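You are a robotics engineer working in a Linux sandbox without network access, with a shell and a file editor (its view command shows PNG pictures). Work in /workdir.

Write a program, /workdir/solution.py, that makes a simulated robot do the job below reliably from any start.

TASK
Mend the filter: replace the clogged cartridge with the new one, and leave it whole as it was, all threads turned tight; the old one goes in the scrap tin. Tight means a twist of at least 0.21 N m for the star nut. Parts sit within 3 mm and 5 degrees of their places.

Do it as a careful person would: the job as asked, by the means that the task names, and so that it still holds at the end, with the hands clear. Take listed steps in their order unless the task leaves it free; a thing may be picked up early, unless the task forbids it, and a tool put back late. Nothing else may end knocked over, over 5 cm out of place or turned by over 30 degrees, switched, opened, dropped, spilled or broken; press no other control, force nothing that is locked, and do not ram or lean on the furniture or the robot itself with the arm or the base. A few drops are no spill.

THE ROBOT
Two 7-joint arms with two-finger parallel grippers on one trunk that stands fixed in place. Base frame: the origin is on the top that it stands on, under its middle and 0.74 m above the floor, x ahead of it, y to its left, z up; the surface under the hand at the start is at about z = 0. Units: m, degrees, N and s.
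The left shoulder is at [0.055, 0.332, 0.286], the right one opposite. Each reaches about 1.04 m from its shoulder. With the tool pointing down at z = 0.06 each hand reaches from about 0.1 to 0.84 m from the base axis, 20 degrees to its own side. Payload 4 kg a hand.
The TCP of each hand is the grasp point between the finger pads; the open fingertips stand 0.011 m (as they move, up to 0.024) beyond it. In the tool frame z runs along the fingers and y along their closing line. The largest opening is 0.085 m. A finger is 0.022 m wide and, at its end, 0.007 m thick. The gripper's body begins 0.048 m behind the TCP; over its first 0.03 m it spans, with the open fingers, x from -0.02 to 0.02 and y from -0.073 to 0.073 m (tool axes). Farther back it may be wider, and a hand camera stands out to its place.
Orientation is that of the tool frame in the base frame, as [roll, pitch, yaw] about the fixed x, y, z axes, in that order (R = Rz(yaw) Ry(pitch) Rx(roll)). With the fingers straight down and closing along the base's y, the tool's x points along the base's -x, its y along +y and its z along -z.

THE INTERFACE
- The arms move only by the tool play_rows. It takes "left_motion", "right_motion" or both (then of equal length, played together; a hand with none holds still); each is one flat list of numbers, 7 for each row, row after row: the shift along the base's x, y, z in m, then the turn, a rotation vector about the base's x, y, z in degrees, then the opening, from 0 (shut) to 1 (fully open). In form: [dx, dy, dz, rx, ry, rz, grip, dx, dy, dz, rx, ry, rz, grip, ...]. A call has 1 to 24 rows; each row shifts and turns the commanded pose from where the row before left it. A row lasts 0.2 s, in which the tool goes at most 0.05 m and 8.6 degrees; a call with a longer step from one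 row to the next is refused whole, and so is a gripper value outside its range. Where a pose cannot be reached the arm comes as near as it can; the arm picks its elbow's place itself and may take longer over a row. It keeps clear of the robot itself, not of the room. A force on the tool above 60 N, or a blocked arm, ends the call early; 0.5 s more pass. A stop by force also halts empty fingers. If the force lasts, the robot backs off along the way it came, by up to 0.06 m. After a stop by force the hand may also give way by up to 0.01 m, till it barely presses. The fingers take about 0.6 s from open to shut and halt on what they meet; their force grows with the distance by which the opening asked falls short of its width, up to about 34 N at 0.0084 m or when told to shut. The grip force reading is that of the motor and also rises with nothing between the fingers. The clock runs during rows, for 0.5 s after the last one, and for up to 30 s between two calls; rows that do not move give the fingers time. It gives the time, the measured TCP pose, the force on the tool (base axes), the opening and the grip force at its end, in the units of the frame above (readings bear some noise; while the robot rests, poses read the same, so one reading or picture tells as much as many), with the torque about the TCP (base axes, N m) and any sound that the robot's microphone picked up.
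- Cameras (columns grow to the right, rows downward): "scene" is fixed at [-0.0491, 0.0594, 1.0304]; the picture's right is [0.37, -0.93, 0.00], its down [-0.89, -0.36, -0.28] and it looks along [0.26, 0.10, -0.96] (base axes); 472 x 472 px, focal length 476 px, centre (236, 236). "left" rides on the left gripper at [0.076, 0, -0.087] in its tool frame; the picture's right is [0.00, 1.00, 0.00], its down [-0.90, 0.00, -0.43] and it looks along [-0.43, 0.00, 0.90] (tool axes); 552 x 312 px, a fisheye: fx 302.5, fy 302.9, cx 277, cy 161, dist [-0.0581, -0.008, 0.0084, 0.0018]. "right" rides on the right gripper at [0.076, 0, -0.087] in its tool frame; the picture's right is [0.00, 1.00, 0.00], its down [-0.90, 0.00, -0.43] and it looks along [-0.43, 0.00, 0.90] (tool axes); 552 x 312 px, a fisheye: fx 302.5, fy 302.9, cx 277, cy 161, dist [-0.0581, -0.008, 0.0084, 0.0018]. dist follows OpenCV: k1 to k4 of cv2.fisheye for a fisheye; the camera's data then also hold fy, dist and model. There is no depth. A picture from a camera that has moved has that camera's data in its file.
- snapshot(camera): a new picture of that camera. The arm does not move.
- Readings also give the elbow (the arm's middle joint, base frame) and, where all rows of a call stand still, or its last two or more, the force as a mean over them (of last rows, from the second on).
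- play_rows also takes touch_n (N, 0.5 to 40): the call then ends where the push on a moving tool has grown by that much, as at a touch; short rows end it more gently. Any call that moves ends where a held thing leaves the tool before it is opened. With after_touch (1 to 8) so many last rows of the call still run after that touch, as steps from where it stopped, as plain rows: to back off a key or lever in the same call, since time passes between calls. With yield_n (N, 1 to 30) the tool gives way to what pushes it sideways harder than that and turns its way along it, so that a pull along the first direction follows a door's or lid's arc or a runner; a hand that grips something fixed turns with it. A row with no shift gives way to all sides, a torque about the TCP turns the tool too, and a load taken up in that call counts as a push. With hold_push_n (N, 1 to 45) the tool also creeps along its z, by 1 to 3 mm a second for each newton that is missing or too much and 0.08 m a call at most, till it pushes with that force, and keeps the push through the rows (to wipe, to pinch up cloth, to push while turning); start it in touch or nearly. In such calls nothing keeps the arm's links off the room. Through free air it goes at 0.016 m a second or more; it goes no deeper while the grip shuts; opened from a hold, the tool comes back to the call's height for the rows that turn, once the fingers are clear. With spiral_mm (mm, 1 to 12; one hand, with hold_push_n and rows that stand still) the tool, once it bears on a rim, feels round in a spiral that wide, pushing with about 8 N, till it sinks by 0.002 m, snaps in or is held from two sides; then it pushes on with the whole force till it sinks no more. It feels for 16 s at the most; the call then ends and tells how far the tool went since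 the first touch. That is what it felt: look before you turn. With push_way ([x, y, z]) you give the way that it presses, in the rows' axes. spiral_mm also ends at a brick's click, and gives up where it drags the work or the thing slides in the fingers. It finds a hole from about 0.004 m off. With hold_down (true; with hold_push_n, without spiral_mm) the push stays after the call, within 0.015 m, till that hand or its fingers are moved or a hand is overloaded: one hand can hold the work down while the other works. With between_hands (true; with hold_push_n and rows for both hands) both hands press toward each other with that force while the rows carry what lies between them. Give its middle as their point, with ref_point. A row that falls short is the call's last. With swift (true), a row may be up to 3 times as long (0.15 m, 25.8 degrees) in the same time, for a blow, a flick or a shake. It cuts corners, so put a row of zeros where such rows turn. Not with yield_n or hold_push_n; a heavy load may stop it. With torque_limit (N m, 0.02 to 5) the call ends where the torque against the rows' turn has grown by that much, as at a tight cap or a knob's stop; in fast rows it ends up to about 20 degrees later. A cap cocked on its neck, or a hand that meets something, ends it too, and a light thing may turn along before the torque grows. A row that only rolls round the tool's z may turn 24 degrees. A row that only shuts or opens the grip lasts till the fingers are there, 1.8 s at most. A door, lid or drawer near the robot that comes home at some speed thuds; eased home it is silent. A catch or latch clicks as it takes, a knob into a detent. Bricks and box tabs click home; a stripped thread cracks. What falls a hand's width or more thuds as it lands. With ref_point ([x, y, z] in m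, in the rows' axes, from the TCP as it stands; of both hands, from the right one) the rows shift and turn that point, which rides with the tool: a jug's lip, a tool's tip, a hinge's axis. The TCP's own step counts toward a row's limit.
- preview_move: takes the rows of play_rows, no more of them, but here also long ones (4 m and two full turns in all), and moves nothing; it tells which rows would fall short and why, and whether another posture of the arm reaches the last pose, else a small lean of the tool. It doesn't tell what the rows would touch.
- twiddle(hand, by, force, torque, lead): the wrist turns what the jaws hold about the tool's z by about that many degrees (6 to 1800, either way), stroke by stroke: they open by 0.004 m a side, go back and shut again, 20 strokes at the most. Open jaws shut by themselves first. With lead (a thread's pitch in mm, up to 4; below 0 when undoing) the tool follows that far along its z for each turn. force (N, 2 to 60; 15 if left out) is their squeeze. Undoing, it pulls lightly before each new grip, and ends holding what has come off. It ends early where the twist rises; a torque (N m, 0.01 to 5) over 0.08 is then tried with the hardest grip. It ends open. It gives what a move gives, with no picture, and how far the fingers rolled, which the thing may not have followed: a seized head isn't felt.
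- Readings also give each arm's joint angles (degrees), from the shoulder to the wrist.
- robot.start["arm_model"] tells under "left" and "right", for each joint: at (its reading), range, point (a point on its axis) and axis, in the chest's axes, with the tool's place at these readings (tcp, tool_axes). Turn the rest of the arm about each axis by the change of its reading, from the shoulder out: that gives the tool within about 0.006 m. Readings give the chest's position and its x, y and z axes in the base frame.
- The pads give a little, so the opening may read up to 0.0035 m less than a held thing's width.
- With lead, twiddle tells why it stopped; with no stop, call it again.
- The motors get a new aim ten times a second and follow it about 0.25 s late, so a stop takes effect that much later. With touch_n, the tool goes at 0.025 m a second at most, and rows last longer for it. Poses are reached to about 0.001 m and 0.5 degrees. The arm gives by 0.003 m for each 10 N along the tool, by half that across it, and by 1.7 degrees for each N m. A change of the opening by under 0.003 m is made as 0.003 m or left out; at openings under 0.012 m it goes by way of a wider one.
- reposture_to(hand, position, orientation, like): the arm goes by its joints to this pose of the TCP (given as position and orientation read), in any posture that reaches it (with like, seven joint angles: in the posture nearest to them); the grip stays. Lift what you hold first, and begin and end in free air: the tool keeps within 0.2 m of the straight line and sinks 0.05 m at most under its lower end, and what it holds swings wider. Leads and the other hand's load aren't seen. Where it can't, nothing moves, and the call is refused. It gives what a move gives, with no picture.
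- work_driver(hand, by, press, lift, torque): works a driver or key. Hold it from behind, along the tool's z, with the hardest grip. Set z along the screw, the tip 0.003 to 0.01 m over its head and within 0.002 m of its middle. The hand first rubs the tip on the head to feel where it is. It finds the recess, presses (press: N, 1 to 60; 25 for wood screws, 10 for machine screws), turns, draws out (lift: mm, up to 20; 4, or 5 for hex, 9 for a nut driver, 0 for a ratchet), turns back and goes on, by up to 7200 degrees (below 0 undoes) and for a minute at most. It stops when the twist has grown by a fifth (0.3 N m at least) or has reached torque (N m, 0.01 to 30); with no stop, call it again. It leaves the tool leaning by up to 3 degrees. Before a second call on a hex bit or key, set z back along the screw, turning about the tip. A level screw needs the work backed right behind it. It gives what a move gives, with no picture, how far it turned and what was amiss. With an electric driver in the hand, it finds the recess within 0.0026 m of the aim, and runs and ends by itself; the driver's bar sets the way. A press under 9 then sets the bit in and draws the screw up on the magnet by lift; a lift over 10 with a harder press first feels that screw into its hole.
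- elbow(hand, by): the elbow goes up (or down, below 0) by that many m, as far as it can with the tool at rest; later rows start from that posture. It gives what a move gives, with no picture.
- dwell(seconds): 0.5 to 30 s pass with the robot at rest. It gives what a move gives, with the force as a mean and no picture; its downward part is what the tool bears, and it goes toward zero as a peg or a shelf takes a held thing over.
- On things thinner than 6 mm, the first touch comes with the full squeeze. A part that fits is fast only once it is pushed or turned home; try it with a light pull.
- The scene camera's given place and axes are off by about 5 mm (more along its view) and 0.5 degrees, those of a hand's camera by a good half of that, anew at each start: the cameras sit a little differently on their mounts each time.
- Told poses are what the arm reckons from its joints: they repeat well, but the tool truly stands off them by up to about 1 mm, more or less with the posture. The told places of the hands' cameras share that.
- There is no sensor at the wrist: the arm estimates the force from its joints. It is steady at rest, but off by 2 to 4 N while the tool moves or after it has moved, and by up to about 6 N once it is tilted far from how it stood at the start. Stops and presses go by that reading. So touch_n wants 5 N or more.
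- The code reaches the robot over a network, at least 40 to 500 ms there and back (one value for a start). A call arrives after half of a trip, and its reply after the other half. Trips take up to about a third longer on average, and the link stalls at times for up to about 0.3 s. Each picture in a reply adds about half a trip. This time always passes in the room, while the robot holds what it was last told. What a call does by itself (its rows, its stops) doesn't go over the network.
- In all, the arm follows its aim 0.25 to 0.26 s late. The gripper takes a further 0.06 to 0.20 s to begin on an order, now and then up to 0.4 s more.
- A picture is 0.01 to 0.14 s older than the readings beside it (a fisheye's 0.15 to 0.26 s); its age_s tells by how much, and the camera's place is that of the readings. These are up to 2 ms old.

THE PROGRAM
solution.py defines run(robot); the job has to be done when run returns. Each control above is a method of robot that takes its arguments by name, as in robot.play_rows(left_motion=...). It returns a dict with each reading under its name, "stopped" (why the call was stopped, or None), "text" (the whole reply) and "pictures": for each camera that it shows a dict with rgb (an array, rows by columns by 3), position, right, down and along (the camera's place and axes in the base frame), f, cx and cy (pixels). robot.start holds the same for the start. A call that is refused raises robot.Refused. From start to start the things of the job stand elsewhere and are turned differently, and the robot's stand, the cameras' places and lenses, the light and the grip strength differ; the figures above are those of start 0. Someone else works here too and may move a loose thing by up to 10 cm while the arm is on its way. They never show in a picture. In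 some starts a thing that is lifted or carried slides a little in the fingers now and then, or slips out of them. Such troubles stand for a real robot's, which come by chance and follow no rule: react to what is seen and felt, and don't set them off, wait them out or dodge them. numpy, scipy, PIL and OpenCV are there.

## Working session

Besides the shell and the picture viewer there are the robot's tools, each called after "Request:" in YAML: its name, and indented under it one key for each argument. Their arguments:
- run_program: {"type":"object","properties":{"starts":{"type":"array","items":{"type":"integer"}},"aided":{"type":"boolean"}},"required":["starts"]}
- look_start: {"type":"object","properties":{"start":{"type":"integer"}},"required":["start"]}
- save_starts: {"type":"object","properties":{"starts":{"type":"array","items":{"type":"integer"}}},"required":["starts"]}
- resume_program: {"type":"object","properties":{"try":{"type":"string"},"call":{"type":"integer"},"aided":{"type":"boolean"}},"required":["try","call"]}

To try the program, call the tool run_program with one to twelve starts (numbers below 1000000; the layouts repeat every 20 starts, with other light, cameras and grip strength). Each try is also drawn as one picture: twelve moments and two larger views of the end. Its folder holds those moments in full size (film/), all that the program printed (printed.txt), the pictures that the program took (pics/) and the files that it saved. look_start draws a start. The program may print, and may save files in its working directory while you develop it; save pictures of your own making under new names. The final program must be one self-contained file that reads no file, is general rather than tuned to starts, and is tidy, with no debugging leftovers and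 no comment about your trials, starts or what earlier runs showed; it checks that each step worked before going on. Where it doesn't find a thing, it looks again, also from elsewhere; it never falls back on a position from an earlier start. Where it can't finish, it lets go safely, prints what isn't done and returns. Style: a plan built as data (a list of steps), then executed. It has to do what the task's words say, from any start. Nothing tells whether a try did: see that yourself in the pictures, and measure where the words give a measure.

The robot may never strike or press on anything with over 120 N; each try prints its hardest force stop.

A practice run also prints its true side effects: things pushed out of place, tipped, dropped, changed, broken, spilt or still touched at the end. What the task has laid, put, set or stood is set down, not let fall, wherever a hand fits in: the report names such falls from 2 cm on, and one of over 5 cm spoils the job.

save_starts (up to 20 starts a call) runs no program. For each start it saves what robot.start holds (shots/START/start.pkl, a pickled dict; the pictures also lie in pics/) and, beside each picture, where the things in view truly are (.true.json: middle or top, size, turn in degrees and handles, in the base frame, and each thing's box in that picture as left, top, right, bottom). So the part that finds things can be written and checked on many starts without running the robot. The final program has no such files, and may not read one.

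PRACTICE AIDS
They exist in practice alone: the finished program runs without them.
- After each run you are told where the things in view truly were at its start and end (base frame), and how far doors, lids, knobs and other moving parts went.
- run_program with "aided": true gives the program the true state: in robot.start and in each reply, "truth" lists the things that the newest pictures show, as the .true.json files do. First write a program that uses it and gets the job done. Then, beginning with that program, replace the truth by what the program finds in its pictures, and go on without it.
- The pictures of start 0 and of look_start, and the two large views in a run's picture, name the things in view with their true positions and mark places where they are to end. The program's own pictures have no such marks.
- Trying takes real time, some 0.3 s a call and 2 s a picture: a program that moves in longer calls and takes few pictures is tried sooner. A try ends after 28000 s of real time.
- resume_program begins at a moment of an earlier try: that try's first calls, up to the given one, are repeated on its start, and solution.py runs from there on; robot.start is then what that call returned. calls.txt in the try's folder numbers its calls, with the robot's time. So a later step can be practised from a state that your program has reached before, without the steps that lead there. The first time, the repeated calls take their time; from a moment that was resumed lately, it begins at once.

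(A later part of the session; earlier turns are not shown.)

```bash
cd /workdir; cat dev/p2_arm.py
```

```text
# ---------------------------------------------------------------- arms

class Trouble(Exception):
    """A step went wrong in a way that another go at it may mend."""


DOWN = np.diag([-1.0, 1.0, -1.0])
STROKE = 0.085   # widest opening of the jaws
TIP = 0.024      # how far the shut fingertips stand beyond the TCP
PAD = 0.012      # how far the spot of the pads that grips stands beyond the TCP
CLEAR = 0.2      # height above which a hand's load clears the filter
NEAR, OVER, HIGH = 0.25, 0.31, 0.42   # TCP heights for a close, a plain and a wide view of the bench
STEEP = (-50, 40)                     # the two leans, a quarter turn apart, at which a hand still clears the bench
UPPER_ARM, FOREARM, HAND = 0.42, 0.3145, 0.309
EYE = np.array([0.076, 0.0, -0.087])  # the hand's camera in the tool frame


def unit(vectors):
    return vectors / (np.linalg.norm(vectors, axis=-1, keepdims=True) + 1e-12)


def tool_axes(heading, lean=0.0):
    """Fingers down, turned by heading about the vertical, then leant so that the camera's side rises."""
    return about(Z, heading) @ DOWN @ about(Y, lean)


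def upright_lean(axes):
    """The lean at which a part that has these axes in the tool frame stands upright."""
    return float(np.degrees(np.arctan2(axes[0, 2], -axes[2, 2])))


def rest_tilts(upright):
    """The tilts in which a part can be set down when it would stand at that lean, the least first."""
    return [tilt for tilt in (0, 90, 180) if STEEP[0] - 10 < upright - np.sign(upright) * tilt < STEEP[1] + 10]


def hand_balls(opening):
    """Middles and radii of balls that cover the fingers, the camera and the wrist, in the tool frame."""
    half = opening / 2
    slices = [(0.011, half + 0.008, 0.02), (0.011, half + 0.014, 0.0), (0.018, half + 0.028, -0.022),
              (0.02, 0.073, -0.048), (0.02, 0.035, -0.048), (0.02, 0.0, -0.048), (0.02, 0.073, -0.08)]
    fingers = [(sx * x, sy * y, z, 0) for x, y, z in slices for sx in (-1, 1) for sy in (-1, 1)]
    camera = [(x, side * y, z, radius) for side in (-1, 1)
              for x, y, z, radius in ((0.076, 0.008, -0.1, 0.023), (0.065, 0.028, -0.162, 0.025))]
    wrist = [(0, 0, z, 0.043) for z in np.arange(-0.11, -0.35, -0.03)]
    return np.array(fingers + camera + wrist + [(-0.035, 0, -0.104, 0.031)])


class Arm:
    """One arm: keeps the commanded pose, the last readings and what the hand holds."""

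    def __init__(self, robot, side):
        self.robot, self.side = robot, side
        self.sign = 1 if side == "left" else -1
        self.shoulder = np.array([0.06, 0.33 * self.sign, 0.286])
        self.mount = np.zeros(6)
        self.stowed = False
        self.load = self.held = None   # the part in the hand, and its pose in the tool frame
        self.reply = robot.start
        self.grip = min(self.width / STROKE, 1.0)
        self.resync()

    @property
    def tool(self):
        turn = Rotation.from_euler("xyz", self.reply[f"{self.side}_orientation"], degrees=True)
        return Pose(np.array(self.reply[f"{self.side}_position"], float), turn.as_matrix())

    @property
    def width(self):
        return self.reply[f"{self.side}_width"]

    @property
    def joints(self):
        return self.reply[f"{self.side}_joint angles"]

    @property
    def cruise(self):
        """The least height of the TCP for going across the bench."""
        return CLEAR + self.held.point(self.load.hull)[:, 2].max() if self.load else NEAR

    def resync(self):
        self.aim = self.tool
        rough = self.mid_heading(self.aim.p) - self.sign * self.joints[6]
        self.heading = rough + wrap(self.aim.yaw - rough)
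        self.lean = upright_lean(self.aim.R.T)

    # ------------------------------------------------------------ reach

    def bearing(self, places):
        way = np.asarray(places)[..., :2] - self.shoulder[:2]
        return np.degrees(np.arctan2(way[..., 1], way[..., 0]))

    def mid_heading(self, places):
        """The heading at which the wrist is in the middle of its roll: the camera looks towards the shoulder."""
        return self.bearing(places) + 180 * self.sign

    def wound(self, heading, places):
        """How far from the middle of its roll the wrist is at a heading."""
        return wrap(heading - self.mid_heading(places))

    def reserve(self, places, axes):
        """The reserve of reach with the elbow up; below 0 where a joint would be at its end."""
        way = places - HAND * axes[:, 2] - self.shoulder
        span = np.linalg.norm(way, axis=-1, keepdims=True)
        side, ahead = unit(np.cross(Z, way)), way / span
        share = np.clip((UPPER_ARM ** 2 + span ** 2 - FOREARM ** 2) / (2 * UPPER_ARM * span), -1, 1)
        forearm = unit(way - UPPER_ARM * (share * ahead + np.sqrt(1 - share ** 2) * np.cross(ahead, side)))
        hinge = unit(np.cross(forearm, axes[:, 2]))
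        twist, bend, roll = np.degrees(np.arccos(np.clip(
            [(hinge * side).sum(-1), forearm @ axes[:, 2], -hinge @ axes[:, 1]], -1, 1)))
        easy = (twist < 100) & (bend > 15) & (bend < 114) & (roll < 156)
        return np.where(easy, np.minimum(span - 0.243, 0.725 - span)[..., 0], -1)

    def reach(self, places, heading, lean):
        """The least reserve on the way to TCP places: upright high above them, leaning there, and down."""
        above = places * [1, 1, 0] + OVER * Z
        way = [(above, 0), (above, lean / 2), (above, lean), (places, lean)]
        return np.min([self.reserve(at, tool_axes(heading, tip)) for at, tip in way], 0)

    # ------------------------------------------------------------ rows

    def look(self):
        return View(self.robot.snapshot(camera=self.side)["pictures"][self.side], self.mount)

    def call(self, control, **arguments):
        """Runs a control and tells whether it was stopped."""
        try:
            self.reply, self.stowed = control(**arguments), False
        except self.robot.Refused as refusal:
            self.resync()
            raise Trouble(f"the {self.side} arm refused a move: {refusal}") from refusal
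        stopped = bool(self.reply["stopped"])
        if stopped:
            self.resync()
        if self.load and abs(self.width - self.load.width) > 0.007:
            part, self.load = self.load, None
            part.pose, part.lost = Pose.upright(self.tool.xy, 0.0, (self.tool @ self.held).yaw), True
            raise Trouble(f"the {part.name} slipped out of the fingers")
        return stopped

    def play(self, rows, **options):
        for first in range(0, len(rows), 24):
            motion = [float(value) for row in rows[first:first + 24] for value in row]
            if self.call(self.robot.play_rows, **{f"{self.side}_motion": motion}, **options):
                return True
        return False

    def still(self, count=1):
        return [[0, 0, 0, 0, 0, 0, self.grip]] * count

    def jaws(self, opening):
        self.grip = min(opening / STROKE, 1.0)
        return self.still()

    def line(self, place, heading=None, lean=None, step=0.04):
        """Rows that take the commanded pose to a place, turning on the way."""
        heading = self.heading if heading is None else heading
        lean = self.lean if lean is None else lean
        shift = np.asarray(place, float) - self.aim.p
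        turn, tip = heading - self.heading, lean - self.lean
        count = int(max(np.linalg.norm(shift) / step, np.hypot(turn, tip) / 7.0)) + 1
        rows = []
        for share in np.arange(1, count + 1) / count:
            axes = tool_axes(self.heading + share * turn, self.lean + share * tip)
            rows.append([*shift / count, *Rotation.from_matrix(axes @ self.aim.R.T).as_rotvec(degrees=True),
                         self.grip])
            self.aim = Pose(self.aim.p + shift / count, axes)
        self.heading, self.lean = heading, lean
        return rows

    def rise(self, by, step=0.04):
        return self.line(self.aim.p + by * Z, step=step)

    def roll(self, by):
        """Rows that only turn the upright tool about its own axis."""
        count = int(abs(by) / 23.5) + 1
        self.heading += by
        self.aim = Pose(self.aim.p, about(Z, by) @ self.aim.R)
        return [[0, 0, 0, 0, 0, by / count, self.grip]] * count

    def go(self, rows):
        """Plays rows that should meet nothing."""
        if self.play(rows + self.still()):
            raise Trouble(f"the {self.side} arm was stopped: {self.reply['stopped']}")

    # ------------------------------------------------------------ moves

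    def move(self, place, heading=None, lean=None, step=0.04):
        """Goes to a pose through free air, and makes up for what the arm falls short."""
        heading = self.heading if heading is None else heading
        lean = self.lean if lean is None else lean
        for allowed in (0.002, 0.002, 0.005):
            self.go(self.line(place, heading, lean, step))
            if np.linalg.norm(self.reply[f"{self.side}_contact_force"]) > 15:
                self.resync()
                raise Trouble(f"the {self.side} hand met something on its way")
            miss = self.tool.inverse() @ self.aim
            if np.linalg.norm(miss.p) + 0.05 * Rotation.from_matrix(miss.R).magnitude() < allowed:
                return
            self.resync()
        raise Trouble(f"the {self.side} arm fell short of its aim")

    def lift(self, z=0.0):
        """Goes straight up to a height, at least that for cruising, and stands the tool upright there."""
        rows, by = [], max(z, self.cruise) - self.aim.p[2]
        if by > 0.002:
            rows += self.rise(by, 0.03)
        if abs(self.lean) > 3:
            rows += self.line(self.aim.p, lean=0)
        if rows:
            self.go(rows)

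    def travel(self, xy, heading, z=0.0):
        """Up, then across with the tool upright, and gently with a load."""
        self.lift()
        self.untangle()
        self.move(np.array([*xy, max(z, self.cruise)]), self.mid_heading(xy) + self.wound(heading, xy), 0,
                  0.022 if self.load else 0.04)
        self.untangle()

    def untangle(self):
        """The arm's first and third joints can wind up against their stops; this gives them their play back."""
        if max(abs(self.joints[0]), abs(self.joints[2]) - 25) > (165 if self.load else 120):
            place, heading = self.aim.p, self.heading
            like = [-self.sign * self.bearing(place), 15, 0, 90, 0, 75, -self.sign * self.wound(heading, place)]
            self.lift(self.cruise + 0.05)
            with contextlib.suppress(self.robot.Refused):
                self.reply = self.robot.reposture_to(
                    hand=self.side, position=self.reply[f"{self.side}_position"],
                    orientation=self.reply[f"{self.side}_orientation"], like=[float(angle) for angle in like])
            self.resync()
            self.move(place, self.heading + wrap(heading - self.heading), 0)

    def centre(self, xy, point=(0, 0, 0)):
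        """Corrects the aim until a point that rides with the tool stands over xy."""
        for _ in range(3):
            miss = np.append(xy - self.tool.point(point)[:2], 0)
            if np.linalg.norm(miss) < 0.0005:
                return
            self.go(self.line(self.aim.p + 0.8 * miss))

    def lower(self, z, force=8):
        """Down to a height or to the first touch; gives the height reached."""
        self.play(self.line([*self.aim.xy, z], step=0.005), touch_n=force)
        return self.tool.p[2]

    def stow(self):
        if not self.stowed:
            xy = (0.27, 0.46 * self.sign)
            self.travel(xy, self.mid_heading(xy), HIGH)
            self.stowed = True

    # ------------------------------------------------------------ the load

    def lean_for(self, tilt):
        upright = upright_lean(self.held.R)
        return float(np.clip(upright - np.sign(upright) * tilt, STEEP[0] - 2, STEEP[1] + 5))

    def sole(self, axes):
        """From the TCP of a tool with these axes to the spot that the load would rest on."""
        return axes @ self.held.point(self.load.shape.middle) - self.load.depth(axes @ self.held.R) * Z

    def check_hold(self):
        """Measures how the load sits between the fingers; it may have slid or tipped about their pads."""
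        view, shape, tool = self.look(), self.load.shape, self.tool
        x, y, _ = tool.R.T
        top = 2 * shape.middle
        near = fit([view], shape, tool @ self.held, [("shift", x, 0.004, 0.001), ("shift", y, 0.002, 0.001)])
        slide = [("shift", x, 0.021, 0.0015), ("shift", unit(near[0].point(top) - view.camera.p), 0.02, 0.004)]
        slid = fit([view], shape, near[0], slide)
        tipped = fit([view], shape, near[0], slide + [("turn", y, 21, 3)], top)
        pose, score = best_of([near, (slid[0], slid[1] - 0.04), (tipped[0], tipped[1] - 0.09)])
        if score > CONFIRMED:
            self.held = tool.inverse() @ pose
        return view

    def hover(self, spot, z, tilt=0):
        """Brings the load, in that tilt, down over a spot to a height."""
        lean = self.lean_for(tilt)
        place = np.array([*spot[:2], z]) - self.sole(tool_axes(self.heading, lean))
        self.go(self.line([*place[:2], self.aim.p[2]], lean=lean))
        self.move(place, step=0.025)

    def land(self, z):
        """Lowers the load towards a height; gives by how much it stays above it."""
        sole = self.sole(self.tool.R)[2]
        return self.lower(self.aim.p[2] - (self.tool.p[2] + sole - z) - 0.005) + sole - z

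    def feel_in(self):
        """Feels round for the hole under the load and presses it in lightly."""
        self.play(self.still(2), hold_push_n=8, spiral_mm=5, push_way=[0, 0, -1])
        self.resync()

    def let_go(self):
        part, self.load = self.load, None
        part.pose = self.tool @ self.held
        self.go(self.jaws(part.width + 0.012) + self.jaws(part.opening))
```

```bash
cd /workdir; cat dev/p3_job.py
```

```text
# ---------------------------------------------------------------- things

def block(length, width, height):
    """Points that fill a box."""
    spans = [np.linspace(low, high, int((high - low) / 0.009) + 2)
             for low, high in ((-length / 2, length / 2), (-width / 2, width / 2), (0, height))]
    return np.array(list(itertools.product(*spans)))


def post(radius, height):
    """Points that fill an upright cylinder."""
    points = block(2 * radius, 2 * radius, height)
    points[:, :2] *= radius / np.maximum(np.linalg.norm(points[:, :2], axis=1, keepdims=True), radius)
    return points


def walls(length, width, height):
    return np.vstack([rectangle(length, width, z, spacing=0.01)[:, :3] for z in np.arange(height, -0.01, -0.02)])


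@dataclass(eq=False)
class Thing:
    """Something loose, with what is known of where it is. Heights are those of its foot."""
    name: str
    shape: Shape
    hull: np.ndarray
    tilts: tuple = (0,)       # in which it can come to rest
    reversible: bool = True   # it is the same after half a turn about the vertical, in any of them
    width: float = 0.0        # between the jaws
    opening: float = 0.0      # of the jaws as they come down round it
    hold: float = 0.0         # of the TCP above its foot
    seat: float = 0.0         # in the filter
    thread: float = 0.0       # how far it is screwed down to its seat
    entry: float = 0.0        # where it first meets the filter on its way down
    along: float = 0.0        # of its seat from the filter's middle
    fitted: bool = False
    lost: bool = False        # it has to be looked for before it is taken
    pose: Pose = None

    @property
    def middle(self):
        return self.pose.point(self.shape.middle)

    @property
    def floor(self):
        return self.middle[2] - self.depth(self.pose.R)

    @property
    def has_heading(self):
        """Whether it matters how it is turned about the vertical."""
        return self.shape.oblong or 20 < self.pose.tilt < 160

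    def depth(self, axes):
        """How far it reaches below its middle when it has these axes."""
        return -((self.hull - self.shape.middle) @ axes[2]).min()

    def rests(self, tilt, floor=0.0):
        """Its poses in a tilt on a floor, turned all ways, with its middle over the origin."""
        turns = [0.0]
        if self.shape.oblong or tilt % 180:
            turns = np.arange(0, 180, 10.0) if self.reversible else np.arange(0, 360, 30.0)
        return [Pose((floor + self.depth(axes)) * Z - axes @ self.shape.middle, axes)
                for axes in about(Z, turns) @ about(Y, tilt)]

    def turned_round(self):
        axes = about(Z, 180) @ self.pose.R
        return replace(self, pose=Pose(self.middle - axes @ self.shape.middle, axes))

    def grasp_place(self, heading, lean):
        """Where the TCP stands for the pads to meet it at the same spot whatever the lean, clear of its floor."""
        axes = tool_axes(heading, lean)
        place = self.pose.point((self.hold - PAD) * Z) - PAD * axes[:, 2]
        tips = place[2] + TIP * axes[2, 2] - 0.011 * abs(axes[2, 0])
        return place + max(self.floor + 0.002 - tips, 0) * Z


def star_nut(side, along):
    return Thing(f"{side} star nut", NUT_SHAPE, np.vstack([post(0.015, 0.012) + 0.006 * Z, post(0.009, 0.006)]),
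                 tilts=(0, 45, 90, 180), reversible=False, width=0.0295, opening=0.05, hold=0.028,
                 seat=0.154, thread=0.007, entry=0.168, along=along, fitted=True)


def cartridge(name, shape, fitted):
    return Thing(name, shape, post(0.02, 0.097), tilts=(0, 90), width=0.0395, opening=0.07, hold=0.102,
                 seat=0.038, entry=0.051, fitted=fitted)


PITCH = 0.00125    # of the rods' thread
SWEEP = 300        # degrees that the wrist turns a nut in one stroke
TIGHT = 0.3        # N m
TIN_FLOOR = 0.004
BENCH = np.array([[0.05, -0.54], [0.58, 0.54]])
BASE_HULL = np.vstack([block(0.15, 0.076, 0.032), block(0.19, 0.022, 0.007)]
                      + [points + side * x * X for side in (-1, 1)
                         for points, x in ((post(0.004, 0.168), ROD), (block(0.01, 0.14, 0.022), 0.035))])
TRUNK_HULL = walls(0.2, 0.1, 0.5)

HEADINGS = np.arange(0, 360, 30.0)
SURVEY = [("left", (0.33, 0.28), 270), ("left", (0.24, 0.14), 0),
          ("right", (0.33, -0.28), -270), ("right", (0.24, -0.14), 0)]
SECOND_LOOKS = [("right", (0.4, -0.15), 180), ("right", (0.33, -0.05), -90), ("right", (0.33, -0.25), 90),
                ("left", (0.4, 0.15), 180), ("left", (0.33, 0.05), 90), ("left", (0.33, 0.25), 90)]


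# ---------------------------------------------------------------- the job

class Job:
    def __init__(self, robot):
        self.robot = robot
        self.arms = {side: Arm(robot, side) for side in ("right", "left")}
        self.nuts = [star_nut("right", -ROD), star_nut("left", ROD)]
        self.head = Thing("head", HEAD_SHAPE, np.vstack([block(0.144, 0.062, 0.017), post(0.012, 0.037)]),
                          width=0.062, opening=STROKE, hold=0.026, seat=0.137, entry=0.164, fitted=True)
        self.sleeve = Thing("sleeve", SLEEVE_SHAPE, post(0.029, 0.11), tilts=(0, 90), width=0.058, opening=STROKE,
                            hold=0.108, seat=0.032, entry=0.135, fitted=True)
        self.old = cartridge("clogged cartridge", OLD_SHAPE, True)
        self.new = cartridge("new cartridge", NEW_SHAPE, False)
        self.tin = Thing("scrap tin", TIN_SHAPE, walls(0.16, 0.13, 0.04))
        self.things = [*self.nuts, self.head, self.sleeve, self.old, self.new, self.tin]
        self.filter = None     # frame of the filter's base, x along its rods
        self.views = []        # (arm, view) of the survey
        self.tried = []        # grasps chosen since the last one that held
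        self.bad_spots = []    # where setting a part down met something
        self.cells = np.mgrid[0:100, 0:160, 0:1][..., 0].transpose(1, 2, 0) * 0.008 + [0.0, -0.64, 0.0]
        self.wood = np.zeros(self.cells.shape[:2], np.float32)   # how surely each cell is bare bench

    def use(self, side):
        """The arm of that side, with the other one out of its way."""
        for arm in self.arms.values():
            if arm.side != side:
                arm.stow()
        return self.arms[side]

    def handiest(self, place):
        return max(self.arms.values(), key=lambda arm: min(arm.reach(place, arm.mid_heading(place), 0), 0.05))

    def seat_of(self, part, above=0.0):
        return self.filter @ Pose.upright((part.along, 0), part.seat + above)

    # ------------------------------------------------------------ finding

    def look_from(self, side, xy, heading, z=HIGH):
        arm = self.use(side)
        arm.travel(xy, heading, z)
        if z < arm.cruise and not arm.load:
            arm.move(np.array([*xy, z]))
        return arm.look()

    def find_filter(self):
        self.views, found = [], []
        for station in SURVEY + SECOND_LOOKS:
            view = self.look_from(*station)
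            self.views.append((self.arms[station[0]], view))
            found += search(view, CLOSED_SHAPE, self.head.rests(0, self.head.seat), *BENCH)
            pose, score = best_of(found)
            if len(self.views) >= len(SURVEY) and score > SEEN:
                self.filter = Pose.upright(pose.xy, 0.0, 90 + wrap(pose.yaw - 90, 180))
                return
        raise Trouble("the filter is nowhere to be seen")

    def calibrate(self, side):
        """Finds how the hand's camera really sits, and the filter's exact place, from all round the filter."""
        arm, views = self.use(side), []
        for turn, along, z in ((0, 0, 0.3), (0, -ROD, 0.225), (90, 0, 0.225), (180, ROD, 0.225), (270, 0, 0.225),
                               (180, 0, 0.3)):
            place = self.filter.point((along, 0, z))
            arm.move(place, arm.mid_heading(place) + arm.wound(arm.sign * turn, place), 0)
            views.append(arm.look())
            self.note_wood(views[-1])
        mount, head, score = solve_mount(views, self.seat_of(self.head))
        if score < SEEN:
            self.find_filter()
            raise Trouble("the close views do not show the filter")
        arm.mount, self.filter = mount, Pose.upright(head.xy, 0.0, head.yaw)
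        for part in self.things:
            if part.fitted:
                part.pose = self.seat_of(part)

    def find_loose_things(self):
        for arm, view in self.views:
            view.remount(arm.mount)
            self.note_wood(view)
        for thing in (self.tin, self.new):
            pose, score = best_of([match for _, view in self.views for match in self.matches(thing, view, *BENCH)])
            if score > SEEN:
                thing.pose = pose
            else:
                self.hunt(thing)
        for frame, hull in [(self.filter, BASE_HULL)] + [(t.pose, t.hull) for t in (self.tin, self.new)]:
            local = frame.inverse().point(self.cells)[..., :2]
            self.wood[(abs(local) < abs(hull[:, :2]).max(0) + 0.012).all(-1)] = 1

    def in_plain_view(self, thing, pose, eye):
        """Whether no other thing stands where this one would, or between it and the eye."""
        middle = pose.point(thing.shape.middle)
        sightline = np.linspace(middle + thing.depth(-pose.R) * Z, eye, 80)
        return cKDTree(self.solids(thing)).query([middle, *sightline])[0].min() > 0.008

    def matches(self, thing, view, low, high, tilt=0, floor=0.0):
        """Where the picture shows a thing at rest; no drawing and nothing else known may pass for it."""
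        def believable(pose):
            cell = np.argmin(np.linalg.norm(self.cells - pose.point(thing.shape.middle), axis=2))
            return self.in_plain_view(thing, pose, view.camera.p) and (thing.pose is None or self.wood.flat[cell] > 0.5)

        return [match for match in search(view, thing.shape, thing.rests(tilt, floor), low, high) if believable(match[0])]

    def sight(self, thing, view):
        """Updates where a thing is, if the picture shows it where it was or on the bench nearby."""
        last, swing = thing.pose, 5 * (thing.has_heading and not thing.fitted)
        found = [fit([view], thing.shape, last, flat(0.006, swing=swing))]
        if not thing.fitted:
            low, high = np.clip([thing.middle[:2] - 0.15, thing.middle[:2] + 0.15], *BENCH)
            tilt = min(thing.tilts, key=lambda rest: abs(rest - last.tilt))
            found += [(pose, score - 0.08) for pose, score in self.matches(thing, view, low, high, tilt)
                      if score > SEEN]
        pose, score = best_of(found)
        if score > CONFIRMED:
            thing.pose = pose
            if thing.shape.oblong and abs(wrap(pose.yaw - last.yaw)) > 90:
                thing.pose = thing.turned_round().pose
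        return score > CONFIRMED

    def guesses(self, thing, view, low, high):
        """All that may be a thing in a picture, the best first: in any tilt on the bench, or on the filter."""
        regions = [(low, high, 0.0)]
        if thing.thread and self.head.fitted:
            regions.append((*np.clip([self.filter.xy - 0.075, self.filter.xy + 0.075], low, high), thing.seat))
        found = [match for (*corners, floor), tilt in itertools.product(regions, thing.tilts)
                 for match in self.matches(thing, view, *corners, tilt, floor)]
        if thing.seat and thing.pose is not None:
            found += [fit([view], thing.shape, self.seat_of(thing, above), flat(0.006))
                      for above in (0, thing.thread, thing.entry - thing.seat)]
        return [pose for pose, score in sorted(found, key=lambda match: -match[1]) if score > CONFIRMED]

    def examine(self, thing, guess, first_view):
        """The pose near a guess on which slanting close views from all sides agree best, and its score."""
        middle, views = guess.point(thing.shape.middle), []
        arm, obstacles = self.handiest(middle), self.obstacles(thing)
        for heading in arm.mid_heading(middle) + np.array([-135, -45, 45, 135]):
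            axes = tool_axes(heading)
            for z in (min(middle[2] + 9 * thing.shape.middle[2], NEAR), NEAR):
                place = np.array([*middle[:2], z]) + 0.45 * max(z - middle[2], 0) * axes[:, 0]
                if self.room(arm, obstacles, place, heading, 0, hand_balls(arm.width)) > 0.02 and (
                        self.on_seat(thing, guess) or self.in_plain_view(thing, guess, place + axes @ EYE)):
                    views.append(self.look_from(arm.side, place[:2], heading, z))
                    break
        return self.agree(thing, guess, [first_view, *views]) if views else (guess, 0.0)

    def agree(self, thing, guess, views):
        """The pose near a guess that fits all the views best; the thing may lean on something."""
        middle = guess.point(thing.shape.middle)
        seeds = [guess] + [pose for view in views[1:]
                           for pose in self.guesses(thing, view, middle[:2] - 0.05, middle[:2] + 0.05)[:6]]
        pose, score = best_of([fit(views, thing.shape, seed, flat(0.006, 0.002, 8)) for seed in seeds])
        askew = fit(views, thing.shape, pose, flat(0.006, 0.003, 6) + [("shift", Z, 0.012, 0.004),
                                                                      ("turn", pose.R[:, 1], 21, 7)])
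        return best_of([(pose, score), (askew[0], askew[1] - 0.05)])

    def on_seat(self, part, pose):
        return bool(part.seat) and pose.tilt < 20 and np.linalg.norm(pose.xy - self.seat_of(part).xy) < 0.01

    def hunt(self, thing):
        """Looks for a thing from one station after another, and examines whatever may be it."""
        stations, ruled_out = SURVEY[::-1] + SECOND_LOOKS, []
        if thing.pose is not None:
            arm = self.handiest(thing.middle)
            stations = [(arm.side, thing.middle[:2], heading) for heading in arm.mid_heading(thing.middle) + [-120, 0, 120]
                        if arm.reserve(thing.middle * [1, 1, 0] + HIGH * Z, tool_axes(heading)) > 0] + stations
        for station in stations:
            view = self.look_from(*station)
            for guess in self.guesses(thing, view, *BENCH)[:3]:
                if all(np.linalg.norm(guess.point(thing.shape.middle) - place) > 0.03 for place in ruled_out):
                    pose, score = self.examine(thing, guess, view)
                    if score > CONFIRMED:
                        thing.pose, thing.fitted, thing.lost = pose, self.on_seat(thing, pose), False
                        return
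                    ruled_out.append(guess.point(thing.shape.middle))
        raise Trouble(f"the {thing.name} is nowhere to be seen")

    # ------------------------------------------------------------ room to move

    def note_wood(self, view):
        pixels = view.project(self.cells)
        self.wood = np.maximum(self.wood, view.sample(view.colours["wood"], pixels) * view.inside(pixels))

    def solids(self, leave_out):
        return np.vstack([TRUNK_HULL, self.filter.point(BASE_HULL)]
< truncated lines 290-309 >
...rn max(arm.reach(goal + part.hold * Z, heading, 0) for heading in HEADINGS) > 0.004

    def choose_grasp(self, part, goal):
        """The arm, heading and lean with the most room; for a fallen part, one from which it can be stood up."""
        obstacles, options = self.obstacles(part, part.floor), []
        fallen = part.pose.tilt > 20
        headings = part.pose.yaw + np.array([0, 180]) if part.has_heading else HEADINGS
        leans = (0, -15, *STEEP) if fallen else (0, -15)
        if part.fitted:
            headings, leans = self.filter.yaw + np.array([0, 180]), (0,)
        guises = [part, part.turned_round()] if fallen and part.reversible else [part]
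        for arm, guise, heading, lean in itertools.product(self.arms.values(), guises, headings, leans):
            place = guise.grasp_place(heading, lean)
            room = arm.reach(place, heading, lean) if part.fitted else self.room(
                arm, obstacles, place, heading, lean, hand_balls(part.opening))
            if room > 0.004:
                grasp = arm.side, round(heading / 30) % 12, lean
                bother = (0.0005 * rest_tilts(upright_lean(tool_axes(heading, lean).T @ guise.pose.R))[0]
                          + 0.012 * bool(lean) + 0.004 * (arm.side == "left") + 2e-5 * abs(arm.wound(heading, place))
                          + 0.012 * self.tried.count(grasp) + 0.04 * (not self.can_bring(arm, part, goal)))
                options.append((min(room, 0.035) - bother, grasp, heading, guise.pose))
        if not options:
            raise Trouble(f"there is no room for a hand at the {part.name}")
        _, grasp, heading, part.pose = max(options, key=lambda option: option[0])
        self.tried.append(grasp)
        return self.use(grasp[0]), heading, grasp[2]

    def choose_release(self, arm, spots, cost):
        """The least tilt, and the spot and heading with the most room for the load, the hand and the next grasp."""
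        part, hand = arm.load, hand_balls(arm.load.opening)
        obstacles, load = self.obstacles(part), arm.held.point(part.shape.edges[::3, :3])
        balls = np.vstack([hand, np.column_stack([load, np.zeros(len(load))])])
        cost = cost + sum(np.linalg.norm(spots - bad, axis=1) < 0.03 for bad in self.bad_spots)
        for tilt in rest_tilts(upright_lean(arm.held.R)):
            lean, options = arm.lean_for(tilt), []
            for heading in HEADINGS:
                places = spots - arm.sole(tool_axes(heading, lean))
                room = np.min([self.room(arm, obstacles, places, heading, lean, balls)]
                              + [self.room(arm, obstacles, places, heading, later, hand)
                                 for later in (STEEP if tilt else [0])], 0)
                merit = room - cost - 2e-5 * abs(arm.wound(heading, places))
                best = np.argmax(merit)
                options.append((merit[best], room[best], best, heading))
            _, room, best, heading = max(options)
            if room > 0.006:
                return spots[best], heading, tilt
        raise Trouble(f"there is no room to set the {part.name} down")

    # ------------------------------------------------------------ taking

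    def approach(self, part, goal):
        """Brings an open hand just above the part, following it if it has been moved."""
        for _ in range(6):
            if part.lost:
                self.hunt(part)
            arm, heading, lean = self.choose_grasp(part, goal)
            planned = part.grasp_place(heading, lean)
            arm.travel(planned[:2], heading, OVER)
            for z, tip in ((OVER, 0), (planned[2] + 0.05, lean)):
                arm.go(arm.jaws(part.opening) + arm.line(arm.aim.p, lean=tip))
                arm.move(np.array([*part.grasp_place(heading, lean)[:2], z]))
                part.lost = not self.sight(part, arm.look())
                if part.lost or np.linalg.norm(part.grasp_place(heading, lean) - planned) > 0.012:
                    break
            else:
                heading = arm.heading + wrap(part.pose.yaw - heading, 180) * part.has_heading
                place = part.grasp_place(heading, lean)
                arm.move(place + 0.035 * Z, heading)
                arm.centre(place[:2])
                return arm, place
        raise Trouble(f"the {part.name} could not be approached")

    @staticmethod
    def between_fingers(arm, part):
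        """The part's pose as the picture shows it between the open fingers."""
        pose, score = fit([arm.look()], part.shape, part.pose, flat(0.006))
        if score < CONFIRMED:
            part.lost = True
            raise Trouble(f"the {part.name} is not between the fingers")
        return pose

    def pick(self, part, goal):
        """Grasps a part as it lies and lifts it clear."""
        arm, place = self.approach(part, goal)
        if arm.lower(place[2], 10) > place[2] + 0.003:
            raise Trouble(f"the fingers met something at the {part.name}")
        pose = self.between_fingers(arm, part)
        if part.fitted and part.thread:
            self.unscrew(arm, part)
            pose = Pose(arm.tool.p - part.hold * Z, pose.R)
        else:
            arm.go(arm.jaws(0))
        if abs(arm.width - part.width) > 0.004:
            part.lost = True
            raise Trouble(f"the fingers did not close on the {part.name}")
        arm.load, arm.held, part.fitted, self.tried = part, arm.tool.inverse() @ pose, False, []
        arm.held.p[1] -= arm.held.point(part.shape.middle)[1]
        arm.go(arm.rise(0.02, 0.007) + arm.line([*arm.aim.xy, arm.cruise], step=0.03))
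        arm.check_hold()
        return arm

    def take(self, part, goal):
        """Gets a part upright in a hand that reaches the goal; a fallen one is stood up by quarter turns."""
        for _ in range(6):
            arm = self.pick(part, goal)
            if abs(upright_lean(arm.held.R)) < 24 and self.can_bring(arm, part, goal):
                return arm
            self.set_down(arm)
        raise Trouble(f"the {part.name} could not be stood up")

    # ------------------------------------------------------------ putting

    def spots_in_tin(self):
        spots = self.tin.pose.point(np.mgrid[-0.04:0.041:0.01, -0.02:0.021:0.01, 0:1].reshape(3, -1).T)
        spots[:, 2] = TIN_FLOOR
        return spots, 0.05 * np.linalg.norm(spots - self.tin.pose.p, axis=1)

    def spots_on_bench(self):
        """Spots and what each costs: near the filter is good, near a shoulder is not."""
        spots = np.mgrid[0.22:0.5:0.025, -0.42:0.42:0.025, 0:1].reshape(3, -1).T
        spots = spots[np.linalg.norm(spots - self.tin.pose.p, axis=1) > 0.1]
        shoulder = np.min([np.linalg.norm(spots[:, :2] - arm.shoulder[:2], axis=1) for arm in self.arms.values()], 0)
        return spots, 0.03 * np.linalg.norm(spots - self.filter.p, axis=1) + 0.2 * np.maximum(0.34 - shoulder, 0)

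    def set_down(self, arm, into_tin=False):
        """Sets the load down, as upright as can be, on a free spot of the bench or in the tin."""
        part = arm.load
        others = [self.tin] if into_tin else [t for t in self.things if not t.fitted and t is not part]
        for _ in range(5):
            spot, heading, tilt = self.choose_release(arm, *(self.spots_in_tin() if into_tin else self.spots_on_bench()))
            arm.travel(spot[:2], heading)
            view, before = arm.check_hold(), [thing.pose.xy for thing in others]
            seen = [self.sight(thing, view) for thing in others]
            if into_tin and not seen[0]:
                self.hunt(self.tin)
            elif all(np.linalg.norm(thing.pose.xy - xy) < 0.012 for thing, xy in zip(others, before)):
                arm.hover(spot, spot[2] + 0.02, tilt)
                if arm.land(spot[2] - 0.005) < 0.013:
                    break
                self.bad_spots.append(spot)
        else:
            raise Trouble(f"the {part.name} could not be set down")
        arm.let_go()
        part.pose = Pose.upright(part.middle, spot[2], part.pose.yaw)
        arm.go(arm.rise(0.04, 0.015))
        arm.lift(OVER)
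        if tilt or not self.sight(part, arm.look()):
            self.hunt(part)

    def insert(self, arm):
        """Lowers the load onto its seat; a nut comes to rest where its thread begins."""
        part = arm.load
        rest = self.seat_of(part, part.thread)
        heading = self.filter.yaw + 180 * (arm.side == "right")
        if part.shape.oblong:
            heading = arm.heading + rest.yaw - (arm.tool @ arm.held).yaw
        for _ in range(3):
            arm.travel(rest.xy, heading)
            arm.check_hold()
            arm.hover(rest.p, part.entry + 0.012)
            arm.centre(rest.xy, arm.held.p)
            for _ in range(3):
                gap = arm.land(rest.p[2])
                if gap < -0.004:
                    part.lost = True
                    raise Trouble(f"the {part.name} sinks past its seat")
                if gap < 0.003:
                    arm.let_go()
                    part.fitted, part.pose = True, rest
                    self.between_fingers(arm, part)
                    return
                arm.feel_in()
        raise Trouble(f"the {part.name} does not go onto its seat")

    # ------------------------------------------------------------ threads

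    def unscrew(self, arm, nut):
        """Turns a nut stroke by stroke under a light pull, until it follows the hand."""
        first, rise = arm.mid_heading(nut.pose.p) - SWEEP / 2 - 8 * arm.sign, PITCH * SWEEP / 360
        for _ in range(16):
            place = nut.pose.p + nut.hold * Z
            arm.go(arm.jaws(0.043) + arm.roll(first - arm.heading) + arm.line(place))
            low = arm.tool.p[2]
            arm.go(arm.jaws(0) + arm.rise(0.0025) + arm.roll(SWEEP) + arm.rise(0.0045))
            if arm.tool.p[2] > low + 0.0048:
                return
            nut.pose = self.seat_of(nut, min(nut.pose.p[2] - nut.seat + rise, nut.thread))
            arm.go(arm.rise(rise - 0.007))
        raise Trouble(f"the {nut.name} does not come off")

    def run_down(self, arm, nut):
        """Turns a nut most of the way down its thread under a light push."""
        first, drop = arm.mid_heading(nut.pose.p) + SWEEP / 2 - 8 * arm.sign, PITCH * SWEEP / 360
        arm.go(arm.line(arm.aim.p + 0.003 * Z, lean=0))
        while nut.pose.p[2] - drop > nut.seat:
            arm.go(arm.jaws(0.043) + arm.roll(first - arm.heading) + arm.line(nut.pose.p + nut.hold * Z))
            if arm.play(arm.jaws(0) + arm.rise(-0.002) + arm.roll(-SWEEP), torque_limit=0.45):
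                break
            nut.pose = Pose(nut.pose.p - drop * Z, nut.pose.R)
        arm.go(arm.jaws(0.043))

    def tighten(self, nut):
        """Turns a nut until it takes the torque; one that jams or spins above the head is fitted anew."""
        arm, seat = self.use("right"), self.seat_of(nut)
        place = seat.p + (nut.hold + 0.001) * Z
        arm.travel(place[:2], arm.mid_heading(place) + 20)
        arm.go(arm.jaws(0.043))
        arm.move(place + 0.03 * Z)
        arm.centre(place[:2])
        arm.lower(place[2], 10)
        for _ in range(4):
            stopped = arm.call(self.robot.twiddle, hand=arm.side, by=720, force=20, torque=TIGHT, lead=PITCH * 1000)
            tight = stopped and "torque asked" in arm.reply["stopped"]
            arm.resync()
            if tight:
                break
        arm.go(arm.jaws(0.05))
        nut.pose, score = fit([arm.look()], nut.shape, self.seat_of(nut, 0.003), [("shift", Z, 0.008, 0.001)])
        arm.go(arm.rise(0.04))
        nut.lost = score < CONFIRMED
        if not tight or nut.lost or nut.pose.p[2] > nut.seat + 0.0035:
            self.fit_part(nut)
            raise Trouble(f"the {nut.name} did not come tight on the head")

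    # ------------------------------------------------------------ steps

    def set_aside(self, part):
        if part.lost:
            self.hunt(part)
        if part.fitted or part.floor > 0.01 or np.linalg.norm(part.middle[:2] - self.filter.xy) < 0.15:
            self.set_down(self.take(part, self.seat_of(part).p))

    def in_tin(self, part):
        return (abs(self.tin.pose.inverse().point(part.middle)) < [0.07, 0.055, 0.06]).all()

    def scrap(self, part):
        if part.lost:
            self.hunt(part)
        if not self.in_tin(part):
            self.set_down(self.take(part, self.tin.pose.p), into_tin=True)
        if not self.in_tin(part):
            raise Trouble(f"the {part.name} is not in the tin")

    def fit_part(self, part):
        arm = self.take(part, self.seat_of(part).p)
        self.insert(arm)
        if part.thread:
            self.run_down(arm, part)
        arm.go(arm.rise(0.04, 0.015))

    def free_hands(self):
        """After trouble: sets down what a hand still holds, opens it and lifts it clear."""
        for arm in self.arms.values():
            if arm.load:
                self.set_down(arm)
            elif arm.aim.p[2] < NEAR - 0.005:
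                arm.go(arm.jaws(max(arm.width + 0.012, 0.043)) + arm.rise(0.03, 0.015))
                arm.lift()

    def clear_hands(self):
        for arm in self.arms.values():
            arm.stow()

    def give_up(self):
        """Lets go safely: a load that found no spot is lowered onto whatever is under it."""
        with contextlib.suppress(Trouble):
            self.free_hands()
        for arm in self.arms.values():
            with contextlib.suppress(Trouble):
                if arm.load:
                    arm.land(0.0)
                    arm.let_go()
                arm.stow()

    def plan(self):
        stack = [*self.nuts, self.head, self.sleeve]
        return [
            ("find the filter", self.find_filter),
            ("true the left camera", self.calibrate, "left"),
            ("true the right camera", self.calibrate, "right"),
            ("find the tin and the new cartridge", self.find_loose_things),
            *[(f"take the {part.name} off", self.set_aside, part) for part in stack],
            ("put the clogged cartridge in the scrap tin", self.scrap, self.old),
            *[(f"fit the {part.name}", self.fit_part, part) for part in [self.new, *stack[::-1]]],
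            *[(f"tighten the {nut.name}", self.tighten, nut) for nut in self.nuts * 2],
            ("take the hands clear", self.clear_hands),
        ]


def run(robot):
    job = Job(robot)
    steps = job.plan()
    for index, (title, action, *arguments) in enumerate(steps):
        for attempt in range(4):
            try:
                if attempt:
                    job.free_hands()
                action(*arguments)
                break
            except Trouble as trouble:
                print(f"{title}: {trouble}")
        else:
            job.give_up()
            print("Not done:", "; ".join(dict.fromkeys(step[0] for step in steps[index:])))
            return
    print("The filter is mended.")
```

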